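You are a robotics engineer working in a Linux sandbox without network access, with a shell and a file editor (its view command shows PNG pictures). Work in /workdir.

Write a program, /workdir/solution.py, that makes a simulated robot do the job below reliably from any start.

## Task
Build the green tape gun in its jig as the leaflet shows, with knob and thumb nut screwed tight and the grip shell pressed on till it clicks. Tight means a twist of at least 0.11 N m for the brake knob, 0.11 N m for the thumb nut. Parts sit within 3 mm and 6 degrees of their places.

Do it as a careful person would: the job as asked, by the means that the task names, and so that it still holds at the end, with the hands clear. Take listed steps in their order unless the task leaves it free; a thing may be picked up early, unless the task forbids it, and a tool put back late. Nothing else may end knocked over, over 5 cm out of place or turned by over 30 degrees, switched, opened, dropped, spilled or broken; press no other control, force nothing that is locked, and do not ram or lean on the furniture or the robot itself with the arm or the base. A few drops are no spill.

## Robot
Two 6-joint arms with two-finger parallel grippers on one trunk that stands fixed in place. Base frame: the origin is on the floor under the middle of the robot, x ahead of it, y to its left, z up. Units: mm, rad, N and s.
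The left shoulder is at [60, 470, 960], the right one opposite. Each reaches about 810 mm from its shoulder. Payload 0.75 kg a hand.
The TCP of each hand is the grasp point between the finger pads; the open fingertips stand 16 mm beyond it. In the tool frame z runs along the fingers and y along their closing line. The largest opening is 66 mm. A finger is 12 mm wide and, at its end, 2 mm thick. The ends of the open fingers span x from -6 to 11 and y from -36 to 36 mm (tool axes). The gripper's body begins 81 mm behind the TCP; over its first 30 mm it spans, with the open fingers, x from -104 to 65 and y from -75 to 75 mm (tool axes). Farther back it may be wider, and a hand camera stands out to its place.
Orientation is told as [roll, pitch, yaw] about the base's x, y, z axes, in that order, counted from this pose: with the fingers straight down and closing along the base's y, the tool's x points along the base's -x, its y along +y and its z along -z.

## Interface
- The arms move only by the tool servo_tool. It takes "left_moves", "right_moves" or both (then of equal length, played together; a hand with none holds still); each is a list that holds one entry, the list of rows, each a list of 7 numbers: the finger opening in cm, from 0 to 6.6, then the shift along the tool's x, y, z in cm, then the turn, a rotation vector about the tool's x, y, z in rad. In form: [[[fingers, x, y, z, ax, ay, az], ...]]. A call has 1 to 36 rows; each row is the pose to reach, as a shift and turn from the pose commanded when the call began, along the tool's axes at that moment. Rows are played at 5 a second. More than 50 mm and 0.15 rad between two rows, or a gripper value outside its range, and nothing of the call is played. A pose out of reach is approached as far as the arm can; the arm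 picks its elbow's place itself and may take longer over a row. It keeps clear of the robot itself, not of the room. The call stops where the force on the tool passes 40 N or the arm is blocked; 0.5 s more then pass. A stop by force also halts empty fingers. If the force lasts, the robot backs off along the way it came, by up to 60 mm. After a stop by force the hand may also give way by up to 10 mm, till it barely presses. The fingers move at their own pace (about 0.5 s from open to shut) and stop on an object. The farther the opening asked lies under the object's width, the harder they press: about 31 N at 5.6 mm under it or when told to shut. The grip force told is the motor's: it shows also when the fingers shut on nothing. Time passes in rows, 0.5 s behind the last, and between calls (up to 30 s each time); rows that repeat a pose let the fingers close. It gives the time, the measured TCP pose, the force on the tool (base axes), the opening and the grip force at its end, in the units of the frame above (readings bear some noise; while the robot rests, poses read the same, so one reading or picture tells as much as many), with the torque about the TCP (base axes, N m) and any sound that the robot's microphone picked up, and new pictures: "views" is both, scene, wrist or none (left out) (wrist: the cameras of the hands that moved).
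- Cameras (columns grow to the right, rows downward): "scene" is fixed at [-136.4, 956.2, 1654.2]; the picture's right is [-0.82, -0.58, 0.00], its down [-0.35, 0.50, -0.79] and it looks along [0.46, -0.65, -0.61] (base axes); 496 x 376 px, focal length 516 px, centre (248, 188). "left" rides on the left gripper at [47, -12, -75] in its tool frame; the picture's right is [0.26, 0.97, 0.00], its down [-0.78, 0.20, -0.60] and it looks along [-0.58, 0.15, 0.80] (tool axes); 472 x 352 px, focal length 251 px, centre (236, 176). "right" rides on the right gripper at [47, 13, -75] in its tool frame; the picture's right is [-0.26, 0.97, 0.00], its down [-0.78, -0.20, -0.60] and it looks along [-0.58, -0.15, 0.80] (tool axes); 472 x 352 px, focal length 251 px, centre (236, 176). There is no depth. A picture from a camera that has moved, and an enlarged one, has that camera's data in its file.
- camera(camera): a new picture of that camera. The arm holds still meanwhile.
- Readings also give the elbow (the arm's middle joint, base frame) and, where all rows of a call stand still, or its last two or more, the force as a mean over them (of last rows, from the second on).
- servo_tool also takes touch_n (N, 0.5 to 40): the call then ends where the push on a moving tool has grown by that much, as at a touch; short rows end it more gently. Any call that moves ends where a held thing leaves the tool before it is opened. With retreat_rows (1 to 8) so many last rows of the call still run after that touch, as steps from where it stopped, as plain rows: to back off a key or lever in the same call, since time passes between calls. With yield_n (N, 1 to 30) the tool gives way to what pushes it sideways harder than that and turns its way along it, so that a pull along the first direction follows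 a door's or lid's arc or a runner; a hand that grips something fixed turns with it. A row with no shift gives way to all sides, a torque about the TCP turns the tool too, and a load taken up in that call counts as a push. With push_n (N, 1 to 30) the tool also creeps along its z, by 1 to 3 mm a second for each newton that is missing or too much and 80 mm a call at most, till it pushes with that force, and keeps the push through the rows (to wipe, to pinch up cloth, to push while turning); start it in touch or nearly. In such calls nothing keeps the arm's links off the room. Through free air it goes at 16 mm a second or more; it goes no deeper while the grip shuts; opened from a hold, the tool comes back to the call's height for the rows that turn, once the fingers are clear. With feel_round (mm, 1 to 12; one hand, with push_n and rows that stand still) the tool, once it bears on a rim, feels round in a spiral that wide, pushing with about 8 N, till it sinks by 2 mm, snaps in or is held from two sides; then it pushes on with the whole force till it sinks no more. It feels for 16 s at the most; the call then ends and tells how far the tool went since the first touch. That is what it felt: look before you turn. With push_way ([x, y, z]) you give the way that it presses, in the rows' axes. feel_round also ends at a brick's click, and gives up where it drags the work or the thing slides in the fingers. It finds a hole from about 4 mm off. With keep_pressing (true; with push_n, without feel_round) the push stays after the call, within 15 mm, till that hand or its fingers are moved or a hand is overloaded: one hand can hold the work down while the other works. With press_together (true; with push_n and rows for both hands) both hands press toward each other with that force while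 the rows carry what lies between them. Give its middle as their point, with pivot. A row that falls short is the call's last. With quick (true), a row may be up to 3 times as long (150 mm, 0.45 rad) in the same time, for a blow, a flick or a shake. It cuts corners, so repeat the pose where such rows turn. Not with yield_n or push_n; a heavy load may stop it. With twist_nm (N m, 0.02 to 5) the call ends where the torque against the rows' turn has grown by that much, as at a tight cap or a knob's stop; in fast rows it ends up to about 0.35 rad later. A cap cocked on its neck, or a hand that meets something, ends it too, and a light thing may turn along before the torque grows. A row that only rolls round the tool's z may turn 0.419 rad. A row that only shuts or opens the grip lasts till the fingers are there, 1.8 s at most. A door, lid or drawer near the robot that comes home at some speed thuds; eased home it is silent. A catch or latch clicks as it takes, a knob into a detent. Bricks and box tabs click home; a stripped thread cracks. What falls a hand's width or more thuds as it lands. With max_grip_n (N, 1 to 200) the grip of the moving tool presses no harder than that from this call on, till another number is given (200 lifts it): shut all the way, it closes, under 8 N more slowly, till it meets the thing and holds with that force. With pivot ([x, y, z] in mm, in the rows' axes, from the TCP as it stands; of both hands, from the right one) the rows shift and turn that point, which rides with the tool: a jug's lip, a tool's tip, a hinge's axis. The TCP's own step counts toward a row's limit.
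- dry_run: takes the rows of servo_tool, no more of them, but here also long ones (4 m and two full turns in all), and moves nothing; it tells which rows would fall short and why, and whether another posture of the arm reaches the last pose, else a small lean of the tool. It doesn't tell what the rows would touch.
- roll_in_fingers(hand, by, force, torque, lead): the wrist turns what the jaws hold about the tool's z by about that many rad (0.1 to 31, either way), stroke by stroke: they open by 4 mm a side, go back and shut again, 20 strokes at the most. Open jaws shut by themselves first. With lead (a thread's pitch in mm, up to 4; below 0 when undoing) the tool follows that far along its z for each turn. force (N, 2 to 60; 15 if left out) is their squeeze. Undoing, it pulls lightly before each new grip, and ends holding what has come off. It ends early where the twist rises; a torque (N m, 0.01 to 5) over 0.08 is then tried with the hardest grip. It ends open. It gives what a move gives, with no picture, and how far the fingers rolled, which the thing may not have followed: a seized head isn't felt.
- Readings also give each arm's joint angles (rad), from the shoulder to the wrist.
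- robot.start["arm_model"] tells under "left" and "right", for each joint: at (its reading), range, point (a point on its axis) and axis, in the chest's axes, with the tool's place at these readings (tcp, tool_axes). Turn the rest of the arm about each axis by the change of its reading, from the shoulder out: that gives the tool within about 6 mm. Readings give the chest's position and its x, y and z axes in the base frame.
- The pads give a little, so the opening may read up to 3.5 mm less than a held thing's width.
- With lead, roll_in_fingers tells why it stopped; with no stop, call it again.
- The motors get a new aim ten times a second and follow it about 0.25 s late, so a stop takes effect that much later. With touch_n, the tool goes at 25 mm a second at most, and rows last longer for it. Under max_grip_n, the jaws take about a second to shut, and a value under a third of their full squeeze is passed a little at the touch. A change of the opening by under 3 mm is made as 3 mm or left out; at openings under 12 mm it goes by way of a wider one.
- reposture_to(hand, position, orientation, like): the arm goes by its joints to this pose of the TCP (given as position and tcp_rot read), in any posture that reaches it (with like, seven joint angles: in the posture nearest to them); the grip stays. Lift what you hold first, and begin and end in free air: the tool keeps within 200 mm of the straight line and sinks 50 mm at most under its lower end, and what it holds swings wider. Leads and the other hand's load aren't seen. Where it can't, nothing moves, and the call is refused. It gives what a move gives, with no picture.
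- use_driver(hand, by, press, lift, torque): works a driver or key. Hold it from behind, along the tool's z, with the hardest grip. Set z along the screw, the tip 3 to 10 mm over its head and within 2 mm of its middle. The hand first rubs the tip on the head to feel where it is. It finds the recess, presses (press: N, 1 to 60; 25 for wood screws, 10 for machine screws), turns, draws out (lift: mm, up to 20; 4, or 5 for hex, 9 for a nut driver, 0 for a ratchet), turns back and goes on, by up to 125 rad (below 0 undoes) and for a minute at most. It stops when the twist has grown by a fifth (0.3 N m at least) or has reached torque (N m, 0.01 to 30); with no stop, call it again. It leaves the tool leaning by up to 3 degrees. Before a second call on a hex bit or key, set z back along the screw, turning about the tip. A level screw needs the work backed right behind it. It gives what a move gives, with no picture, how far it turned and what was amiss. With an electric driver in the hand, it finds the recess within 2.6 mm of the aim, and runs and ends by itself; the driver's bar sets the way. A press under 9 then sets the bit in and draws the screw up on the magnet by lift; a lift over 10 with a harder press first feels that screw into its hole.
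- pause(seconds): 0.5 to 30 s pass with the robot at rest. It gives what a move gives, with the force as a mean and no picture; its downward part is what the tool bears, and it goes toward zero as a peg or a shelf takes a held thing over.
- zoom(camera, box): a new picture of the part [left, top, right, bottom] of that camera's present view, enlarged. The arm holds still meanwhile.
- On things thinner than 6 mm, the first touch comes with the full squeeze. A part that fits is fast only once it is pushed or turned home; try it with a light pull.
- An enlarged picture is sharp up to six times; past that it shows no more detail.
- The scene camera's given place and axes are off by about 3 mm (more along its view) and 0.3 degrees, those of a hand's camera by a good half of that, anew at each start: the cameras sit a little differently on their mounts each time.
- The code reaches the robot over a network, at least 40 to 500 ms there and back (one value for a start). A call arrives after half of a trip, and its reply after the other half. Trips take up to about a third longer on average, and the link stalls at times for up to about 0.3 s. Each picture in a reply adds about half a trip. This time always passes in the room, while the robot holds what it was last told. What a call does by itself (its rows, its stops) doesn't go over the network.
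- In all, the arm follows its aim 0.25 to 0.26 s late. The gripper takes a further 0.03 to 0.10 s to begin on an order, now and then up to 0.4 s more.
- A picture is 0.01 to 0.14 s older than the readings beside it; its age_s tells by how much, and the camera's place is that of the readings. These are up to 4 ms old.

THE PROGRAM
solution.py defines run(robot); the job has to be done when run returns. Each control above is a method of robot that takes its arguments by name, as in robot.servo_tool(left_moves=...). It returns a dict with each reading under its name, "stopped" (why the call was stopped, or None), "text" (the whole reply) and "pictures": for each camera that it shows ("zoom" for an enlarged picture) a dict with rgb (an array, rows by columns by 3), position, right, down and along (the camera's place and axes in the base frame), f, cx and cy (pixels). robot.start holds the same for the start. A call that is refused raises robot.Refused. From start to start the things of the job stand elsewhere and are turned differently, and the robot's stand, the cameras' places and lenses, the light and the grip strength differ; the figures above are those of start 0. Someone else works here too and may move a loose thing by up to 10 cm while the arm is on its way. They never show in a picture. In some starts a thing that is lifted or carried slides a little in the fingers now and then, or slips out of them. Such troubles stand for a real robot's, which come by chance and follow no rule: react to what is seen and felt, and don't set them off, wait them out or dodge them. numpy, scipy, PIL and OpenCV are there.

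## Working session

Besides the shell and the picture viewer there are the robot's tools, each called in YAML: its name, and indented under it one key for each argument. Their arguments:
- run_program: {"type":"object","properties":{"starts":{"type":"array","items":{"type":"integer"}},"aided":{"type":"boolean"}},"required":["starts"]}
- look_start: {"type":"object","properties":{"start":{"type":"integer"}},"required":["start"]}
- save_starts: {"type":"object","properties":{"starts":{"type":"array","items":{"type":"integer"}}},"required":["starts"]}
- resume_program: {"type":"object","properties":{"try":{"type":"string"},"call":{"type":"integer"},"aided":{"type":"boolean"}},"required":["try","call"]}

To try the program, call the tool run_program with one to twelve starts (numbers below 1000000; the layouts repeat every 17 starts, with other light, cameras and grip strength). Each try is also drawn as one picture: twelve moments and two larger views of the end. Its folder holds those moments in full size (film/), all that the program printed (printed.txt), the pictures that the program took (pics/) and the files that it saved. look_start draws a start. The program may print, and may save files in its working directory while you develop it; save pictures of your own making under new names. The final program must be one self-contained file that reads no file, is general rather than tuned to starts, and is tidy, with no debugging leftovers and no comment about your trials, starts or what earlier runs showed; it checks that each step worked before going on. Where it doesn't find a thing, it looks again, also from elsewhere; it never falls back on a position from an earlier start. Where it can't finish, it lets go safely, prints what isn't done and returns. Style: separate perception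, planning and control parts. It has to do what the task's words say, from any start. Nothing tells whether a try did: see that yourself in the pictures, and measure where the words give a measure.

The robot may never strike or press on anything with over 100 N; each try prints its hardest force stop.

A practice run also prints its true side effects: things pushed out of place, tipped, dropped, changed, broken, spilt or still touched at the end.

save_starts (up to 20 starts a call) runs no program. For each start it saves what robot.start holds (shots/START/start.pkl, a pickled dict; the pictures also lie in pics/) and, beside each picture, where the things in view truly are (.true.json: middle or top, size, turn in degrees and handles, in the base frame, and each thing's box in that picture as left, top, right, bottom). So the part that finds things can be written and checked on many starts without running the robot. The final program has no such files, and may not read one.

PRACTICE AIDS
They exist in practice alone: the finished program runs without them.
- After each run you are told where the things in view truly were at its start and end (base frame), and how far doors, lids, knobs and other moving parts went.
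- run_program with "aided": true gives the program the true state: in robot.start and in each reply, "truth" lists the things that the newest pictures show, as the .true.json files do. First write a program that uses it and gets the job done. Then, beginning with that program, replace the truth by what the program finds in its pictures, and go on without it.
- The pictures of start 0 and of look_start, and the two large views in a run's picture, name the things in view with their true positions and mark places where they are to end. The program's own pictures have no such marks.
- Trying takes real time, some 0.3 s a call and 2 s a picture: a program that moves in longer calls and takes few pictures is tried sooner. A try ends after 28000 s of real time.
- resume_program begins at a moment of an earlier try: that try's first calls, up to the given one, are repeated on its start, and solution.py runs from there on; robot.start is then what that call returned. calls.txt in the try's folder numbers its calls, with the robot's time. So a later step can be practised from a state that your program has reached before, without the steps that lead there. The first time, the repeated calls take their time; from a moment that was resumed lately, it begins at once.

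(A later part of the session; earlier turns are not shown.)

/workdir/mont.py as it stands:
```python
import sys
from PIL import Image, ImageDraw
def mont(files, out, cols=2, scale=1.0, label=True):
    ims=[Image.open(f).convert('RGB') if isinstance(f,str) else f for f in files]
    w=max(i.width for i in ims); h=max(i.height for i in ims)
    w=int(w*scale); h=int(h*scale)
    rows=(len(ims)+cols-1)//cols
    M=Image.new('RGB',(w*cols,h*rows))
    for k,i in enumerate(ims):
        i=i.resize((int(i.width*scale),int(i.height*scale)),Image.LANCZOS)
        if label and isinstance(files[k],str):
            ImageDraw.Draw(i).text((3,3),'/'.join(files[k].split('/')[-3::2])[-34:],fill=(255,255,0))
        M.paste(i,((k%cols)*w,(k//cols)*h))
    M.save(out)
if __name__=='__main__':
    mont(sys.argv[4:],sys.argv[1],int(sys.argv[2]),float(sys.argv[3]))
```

run_program:
  starts: [163,164,165,166,167]

```text
start 163: the program ran to its end; ended at 1500 s after 662 calls; force stops 0; side effects: none; picture: runs/049_start163/film.png
truly, at the start (base frame, mm): felt washer middle [480.0, 225.0, 765.0], turned -90.0 degrees; tape hub middle [495.0, 325.0, 784.0], turned -90.0 degrees; red tape roll middle [633.0, 357.0, 778.0], turned 143.0 degrees; rubber roller middle [551.0, -113.0, 780.0], turned -137.0 degrees; guide roller middle [659.0, -129.0, 780.0], turned -20.0 degrees; tape wiper middle [681.0, -251.0, 759.0], turned 87.0 degrees; cheek plate middle [580.0, -205.0, 765.0], turned -90.0 degrees; brake knob middle [607.0, 225.0, 762.0], turned -172.0 degrees; thumb nut middle [459.0, -234.0, 760.0], turned -3.0 degrees; grip shell middle [502.0, -313.0, 755.0], turned -1.0 degrees; tape gun board middle [555.0, 50.0, 757.0], turned -90.0 degrees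; tape gun frame middle [564.0, 39.0, 793.0], turned -90.0 degrees
truly, at the end (base frame, mm): tape hub middle [600.0, 124.0, 791.0], turned -164.0 degrees; red tape roll middle [600.0, 124.0, 788.0], turned 133.0 degrees; rubber roller middle [521.0, 74.0, 783.0], turned -163.0 degrees; guide roller middle [538.0, 43.0, 783.0], turned -40.0 degrees; tape wiper middle [497.0, 122.0, 783.0], turned -63.0 degrees; cheek plate middle [522.0, 75.0, 812.0], turned -63.0 degrees; brake knob middle [600.0, 124.0, 830.0], turned -156.0 degrees; thumb nut middle [522.0, 75.0, 822.0], turned 0.0 degrees; grip shell middle [594.0, -24.0, 790.0], turned -91.0 degrees
truly, parts that move: orange gun brake knob turns from 0 (shut) to 180 (open) degrees: 0 at the start, 0 to 0 on the way, 0 at the end; orange gun hub turns from 0 (shut) to 360 (open) degrees: -0 at the start, -0 to -0 on the way, -0 at the end; orange gun tape guide turns from 0 (shut) to 38 (open) degrees: -0.2 at the start, -0.2 to -0.2 on the way, -0.2 at the end; orange gun roller turns from 0 (shut) to 360 (open) degrees: -0 at the start, -0 to -0 on the way, -0 at the end; first clear tape length turns from 0 (shut) to 140 (open) degrees: -0 at the start, -0 to -0 on the way, -0 at the end; second clear tape length turns from 0 (shut) to 140 (open) degrees: 0 at the start, 0 to 0 on the way, 0 at the end
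The tape gun is built.

start 164: the program ran to its end; ended at 1624 s after 671 calls; force stops 0; side effects: none; picture: runs/049_start164/film.png
truly, at the start (base frame, mm): felt washer middle [480.0, 175.0, 765.0], turned -90.0 degrees; tape hub middle [450.0, 270.0, 784.0], turned 79.0 degrees; red tape roll middle [628.0, 317.0, 778.0], turned -114.0 degrees; rubber roller middle [495.0, -160.0, 780.0], turned -90.0 degrees; guide roller middle [653.0, -123.0, 780.0], turned -83.0 degrees; tape wiper middle [578.0, -349.0, 759.0], turned 152.0 degrees; cheek plate middle [580.0, -255.0, 765.0], turned -90.0 degrees; brake knob middle [546.0, 161.0, 762.0], turned -120.0 degrees; thumb nut middle [397.0, -255.0, 746.0], turned 164.0 degrees; grip shell middle [674.0, -258.0, 761.0], turned -14.0 degrees; tape gun board middle [555.0, 0.0, 757.0], turned -90.0 degrees; tape gun frame middle [564.0, -11.0, 793.0], turned -90.0 degrees
truly, at the end (base frame, mm): tape hub middle [600.0, 74.0, 791.0], turned 152.0 degrees; red tape roll middle [599.0, 74.0, 788.0], turned -100.0 degrees; rubber roller middle [521.0, 25.0, 783.0], turned -104.0 degrees; guide roller middle [537.0, -6.0, 783.0], turned -83.0 degrees; tape wiper middle [496.0, 73.0, 783.0], turned -62.0 degrees; cheek plate middle [521.0, 26.0, 812.0], turned -63.0 degrees; brake knob middle [600.0, 75.0, 830.0], turned -174.0 degrees; thumb nut middle [521.0, 26.0, 822.0], turned -112.0 degrees; grip shell middle [594.0, -73.0, 790.0], turned -91.0 degrees
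truly, parts that move: orange gun brake knob turns from 0 (shut) to 180 (open) degrees: 0 at the start, 0 to 0 on the way, 0 at the end; orange gun hub turns from 0 (shut) to 360 (open) degrees: -0 at the start, -0 to -0 on the way, -0 at the end; orange gun tape guide turns from 0 (shut) to 38 (open) degrees: -0.2 at the start, -0.2 to -0.2 on the way, -0.2 at the end; orange gun roller turns from 0 (shut) to 360 (open) degrees: -0 at the start, -0 to -0 on the way, -0 at the end; first clear tape length turns from 0 (shut) to 140 (open) degrees: -0 at the start, -0 to -0 on the way, -0 at the end; second clear tape length turns from 0 (shut) to 140 (open) degrees: 0 at the start, 0 to 0 on the way, 0 at the end; third clear tape length turns from 0 (shut) to 140 (open) degrees: 0 at the start, 0 to 0 on the way, 0 at the end
The tape gun is built.

start 165: the program ran to its end; ended at 1510 s after 651 calls; force stops 0; side effects: none; picture: runs/049_start165/film.png
truly, at the start (base frame, mm): felt washer middle [480.0, 125.0, 765.0], turned -90.0 degrees; tape hub middle [453.0, 269.0, 784.0], turned 127.0 degrees; red tape roll middle [603.0, 311.0, 776.0], turned 96.0 degrees; rubber roller middle [653.0, -273.0, 780.0], turned -28.0 degrees; guide roller middle [540.0, -273.0, 780.0], turned -180.0 degrees; tape wiper middle [505.0, -384.0, 759.0], turned -164.0 degrees; cheek plate middle [580.0, -305.0, 765.0], turned -90.0 degrees; brake knob middle [631.0, 139.0, 762.0], turned 10.0 degrees; thumb nut middle [410.0, 154.0, 752.0], turned -91.0 degrees; grip shell middle [664.0, -384.0, 761.0], turned -177.0 degrees; tape gun board middle [555.0, -50.0, 757.0], turned -90.0 degrees; tape gun frame middle [564.0, -61.0, 793.0], turned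 -90.0 degrees
truly, at the end (base frame, mm): tape hub middle [600.0, 24.0, 791.0], turned -158.0 degrees; red tape roll middle [600.0, 24.0, 788.0], turned -3.0 degrees; rubber roller middle [523.0, -26.0, 783.0], turned 37.0 degrees; guide roller middle [539.0, -57.0, 783.0], turned -107.0 degrees; tape wiper middle [497.0, 21.0, 783.0], turned -62.0 degrees; cheek plate middle [522.0, -26.0, 812.0], turned -62.0 degrees; brake knob middle [600.0, 24.0, 830.0], turned 27.0 degrees; thumb nut middle [522.0, -26.0, 822.0], turned -43.0 degrees; grip shell middle [596.0, -124.0, 790.0], turned -90.0 degrees
truly, parts that move: orange gun brake knob turns from 0 (shut) to 180 (open) degrees: 0 at the start, 0 to 0 on the way, 0 at the end; orange gun hub turns from 0 (shut) to 360 (open) degrees: -0 at the start, -0 to -0 on the way, -0 at the end; orange gun tape guide turns from 0 (shut) to 38 (open) degrees: -0.2 at the start, -0.2 to -0.2 on the way, -0.2 at the end; first clear tape length turns from 0 (shut) to 140 (open) degrees: -0 at the start, -0 to -0 on the way, -0 at the end; second clear tape length turns from 0 (shut) to 140 (open) degrees: 0 at the start, 0 to 0 on the way, 0 at the end; orange gun roller turns from 0 (shut) to 360 (open) degrees: -0 at the start, -0 to -0 on the way, -0 at the end
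The tape gun is built.

start 166: the program ran to its end; ended at 1804 s after 663 calls; force stops 0; side effects: none; picture: runs/049_start166/film.png
truly, at the start (base frame, mm): felt washer middle [480.0, 125.0, 765.0], turned -90.0 degrees; tape hub middle [447.0, 314.0, 782.0], turned -28.0 degrees; red tape roll middle [631.0, 260.0, 778.0], turned -19.0 degrees; rubber roller middle [495.0, -210.0, 780.0], turned -90.0 degrees; guide roller middle [582.0, -208.0, 780.0], turned -103.0 degrees; tape wiper middle [544.0, -306.0, 763.0], turned -128.0 degrees; cheek plate middle [581.0, -306.0, 767.0], turned -90.0 degrees; brake knob middle [616.0, 111.0, 762.0], turned 1.0 degrees; thumb nut middle [442.0, -63.0, 760.0], turned -104.0 degrees; grip shell middle [666.0, -374.0, 761.0], turned -110.0 degrees; tape gun board middle [555.0, -50.0, 757.0], turned -90.0 degrees; tape gun frame middle [564.0, -61.0, 793.0], turned -90.0 degrees
truly, at the end (base frame, mm): tape hub middle [600.0, 25.0, 791.0], turned -145.0 degrees; red tape roll middle [600.0, 25.0, 788.0], turned -69.0 degrees; rubber roller middle [523.0, -25.0, 783.0], turned -82.0 degrees; guide roller middle [539.0, -57.0, 783.0], turned -110.0 degrees; tape wiper middle [498.0, 22.0, 783.0], turned -62.0 degrees; cheek plate middle [523.0, -25.0, 812.0], turned -62.0 degrees; brake knob middle [600.0, 25.0, 830.0], turned 27.0 degrees; thumb nut middle [522.0, -25.0, 822.0], turned -152.0 degrees; grip shell middle [596.0, -123.0, 790.0], turned -91.0 degrees
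truly, parts that move: orange gun brake knob turns from 0 (shut) to 180 (open) degrees: 0 at the start, 0 to 0 on the way, 0 at the end; orange gun hub turns from 0 (shut) to 360 (open) degrees: -0 at the start, -0 to -0 on the way, -0 at the end; orange gun tape guide turns from 0 (shut) to 38 (open) degrees: -0.2 at the start, -0.2 to -0.2 on the way, -0.2 at the end; first clear tape length turns from 0 (shut) to 140 (open) degrees: -0 at the start, -0 to -0 on the way, -0 at the end; orange gun roller turns from 0 (shut) to 360 (open) degrees: -0 at the start, -0 to -0 on the way, -0 at the end
The tape gun is built.

start 167: the program ran to its end; ended at 1712 s after 784 calls; force stops 0; side effects: none; picture: runs/049_start167/film.png
truly, at the start (base frame, mm): felt washer middle [480.0, 225.0, 765.0], turned -90.0 degrees; tape hub middle [408.0, 96.0, 781.0], turned -155.0 degrees; red tape roll middle [526.0, 396.0, 778.0], turned -57.0 degrees; rubber roller middle [495.0, -110.0, 780.0], turned -90.0 degrees; guide roller middle [535.0, -166.0, 780.0], turned 20.0 degrees; tape wiper middle [577.0, -321.0, 765.0], turned 11.0 degrees; cheek plate middle [580.0, -205.0, 765.0], turned -90.0 degrees; brake knob middle [661.0, 213.0, 762.0], turned -138.0 degrees; thumb nut middle [465.0, -297.0, 760.0], turned 81.0 degrees; grip shell middle [700.0, -288.0, 755.0], turned -102.0 degrees; tape gun board middle [555.0, 50.0, 757.0], turned -90.0 degrees; tape gun frame middle [564.0, 39.0, 793.0], turned -90.0 degrees
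truly, at the end (base frame, mm): tape hub middle [600.0, 124.0, 791.0], turned -51.0 degrees; red tape roll middle [600.0, 124.0, 788.0], turned -44.0 degrees; rubber roller middle [522.0, 74.0, 783.0], turned -88.0 degrees; guide roller middle [538.0, 43.0, 783.0], turned -36.0 degrees; tape wiper middle [496.0, 121.0, 783.0], turned -61.0 degrees; cheek plate middle [522.0, 74.0, 812.0], turned -62.0 degrees; brake knob middle [600.0, 125.0, 830.0], turned -130.0 degrees; thumb nut middle [522.0, 74.0, 822.0], turned 105.0 degrees; grip shell middle [597.0, -23.0, 790.0], turned -90.0 degrees
truly, parts that move: orange gun brake knob turns from 0 (shut) to 180 (open) degrees: 0 at the start, 0 to 0 on the way, 0 at the end; orange gun hub turns from 0 (shut) to 360 (open) degrees: -0 at the start, -0 to -0 on the way, -0 at the end; first clear tape length turns from 0 (shut) to 140 (open) degrees: -0 at the start, -0 to -0 on the way, -0 at the end; orange gun tape guide turns from 0 (shut) to 38 (open) degrees: -0.2 at the start, -0.2 to -0.2 on the way, -0.2 at the end; second clear tape length turns from 0 (shut) to 140 (open) degrees: 0 at the start, 0 to 0 on the way, 0 at the end; third clear tape length turns from 0 (shut) to 140 (open) degrees: 0 at the start, 0 to 0 on the way, 0 at the end; orange gun roller turns from 0 (shut) to 360 (open) degrees: -0 at the start, -0 to -0 on the way, -0 at the end
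roll: not where it was
shell: not where it was
The tape gun is built.
```

```bash
cd /workdir && md5sum solution.py && python3 - <<'EOF'
import glob,os,json,numpy as np
from PIL import Image
from mont import mont
num=lambda f:int(os.path.basename(f).split('_')[0])
ims=[]
for d in sorted(glob.glob('runs/048_*'))+sorted(glob.glob('runs/049_*')):
    fs=sorted(glob.glob(d+'/pics/*.png'),key=num)
    # the last long run of moves without a picture is the screwing of the nut; the first zoom after it shows the nut
    gaps=[i for i in range(1,len(fs)) if num(fs[i])-num(fs[i-1])>32]
    ims.append([f for f in fs[gaps[-1]:] if 'zoom' in f][0])
    print(d,len(gaps),os.path.basename(ims[-1]))
mont(ims,'tmp/nuts.png',4,0.7)
EOF
```

```text
8770ba51e0e53ceccd59d4895e24c9ec  solution.py
runs/048_start154 2 702_zoom.png
runs/048_start159 3 739_zoom.png
runs/048_start160 2 745_zoom.png
runs/048_start161 2 672_zoom.png
runs/048_start162 2 735_zoom.png
runs/048_start171 2 703_zoom.png
runs/049_start163 2 633_zoom.png
runs/049_start164 2 649_zoom.png
runs/049_start165 2 658_zoom.png
runs/049_start166 2 668_zoom.png
runs/049_start167 2 707_zoom.png
```

View /workdir/tmp/nuts.png

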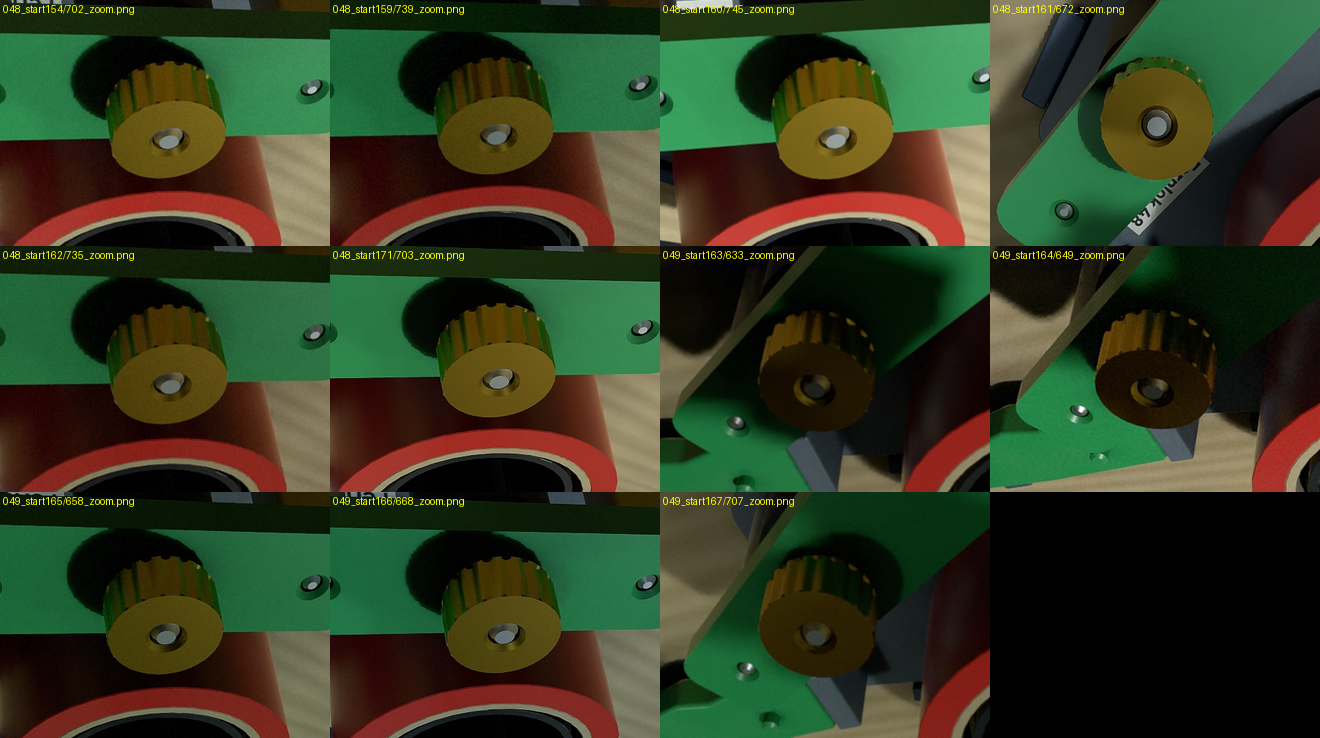

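View /workdir/runs/049_start167/film.png

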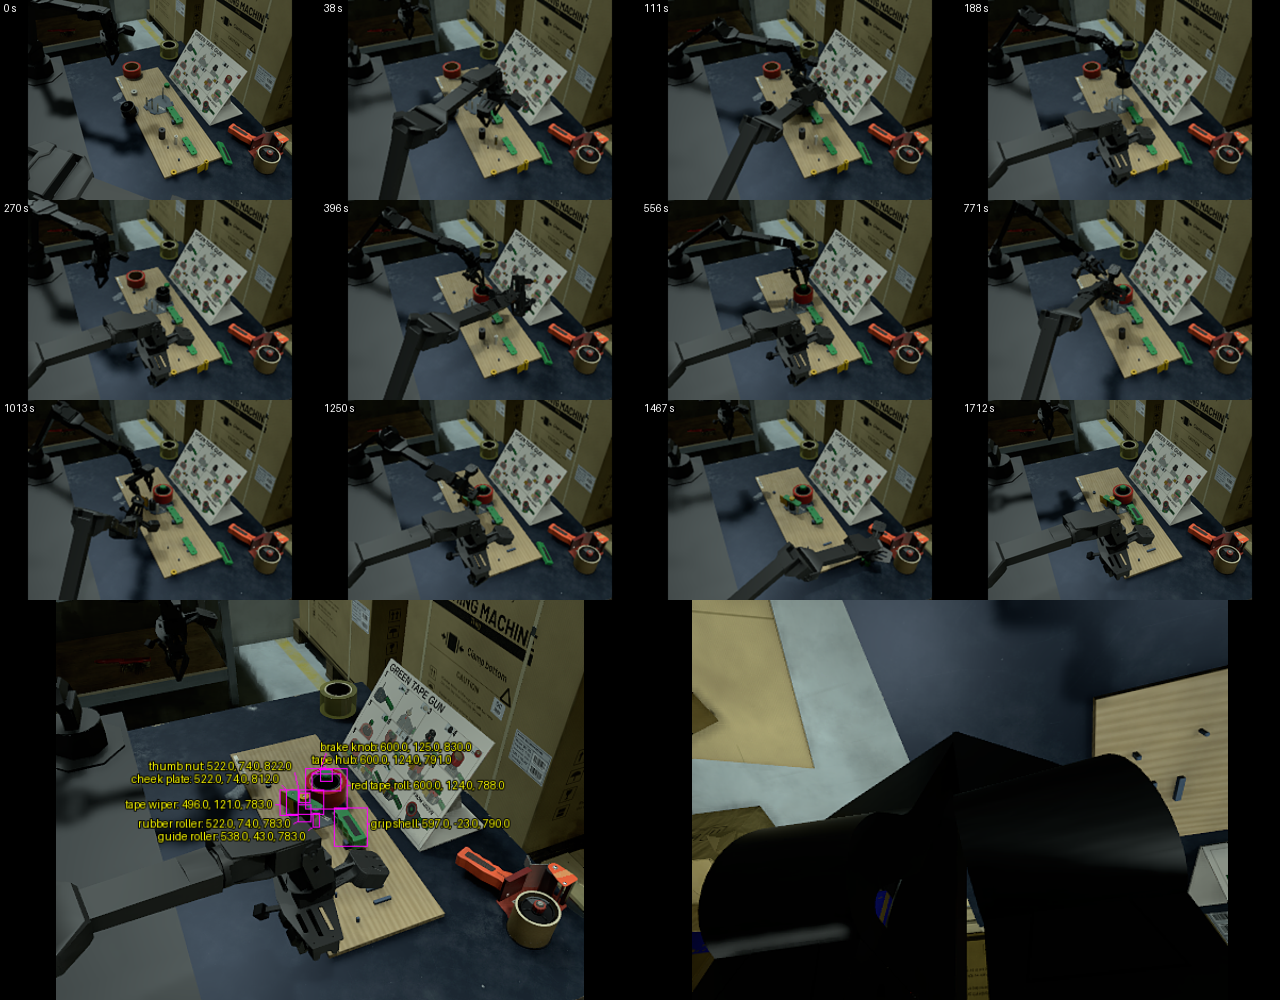

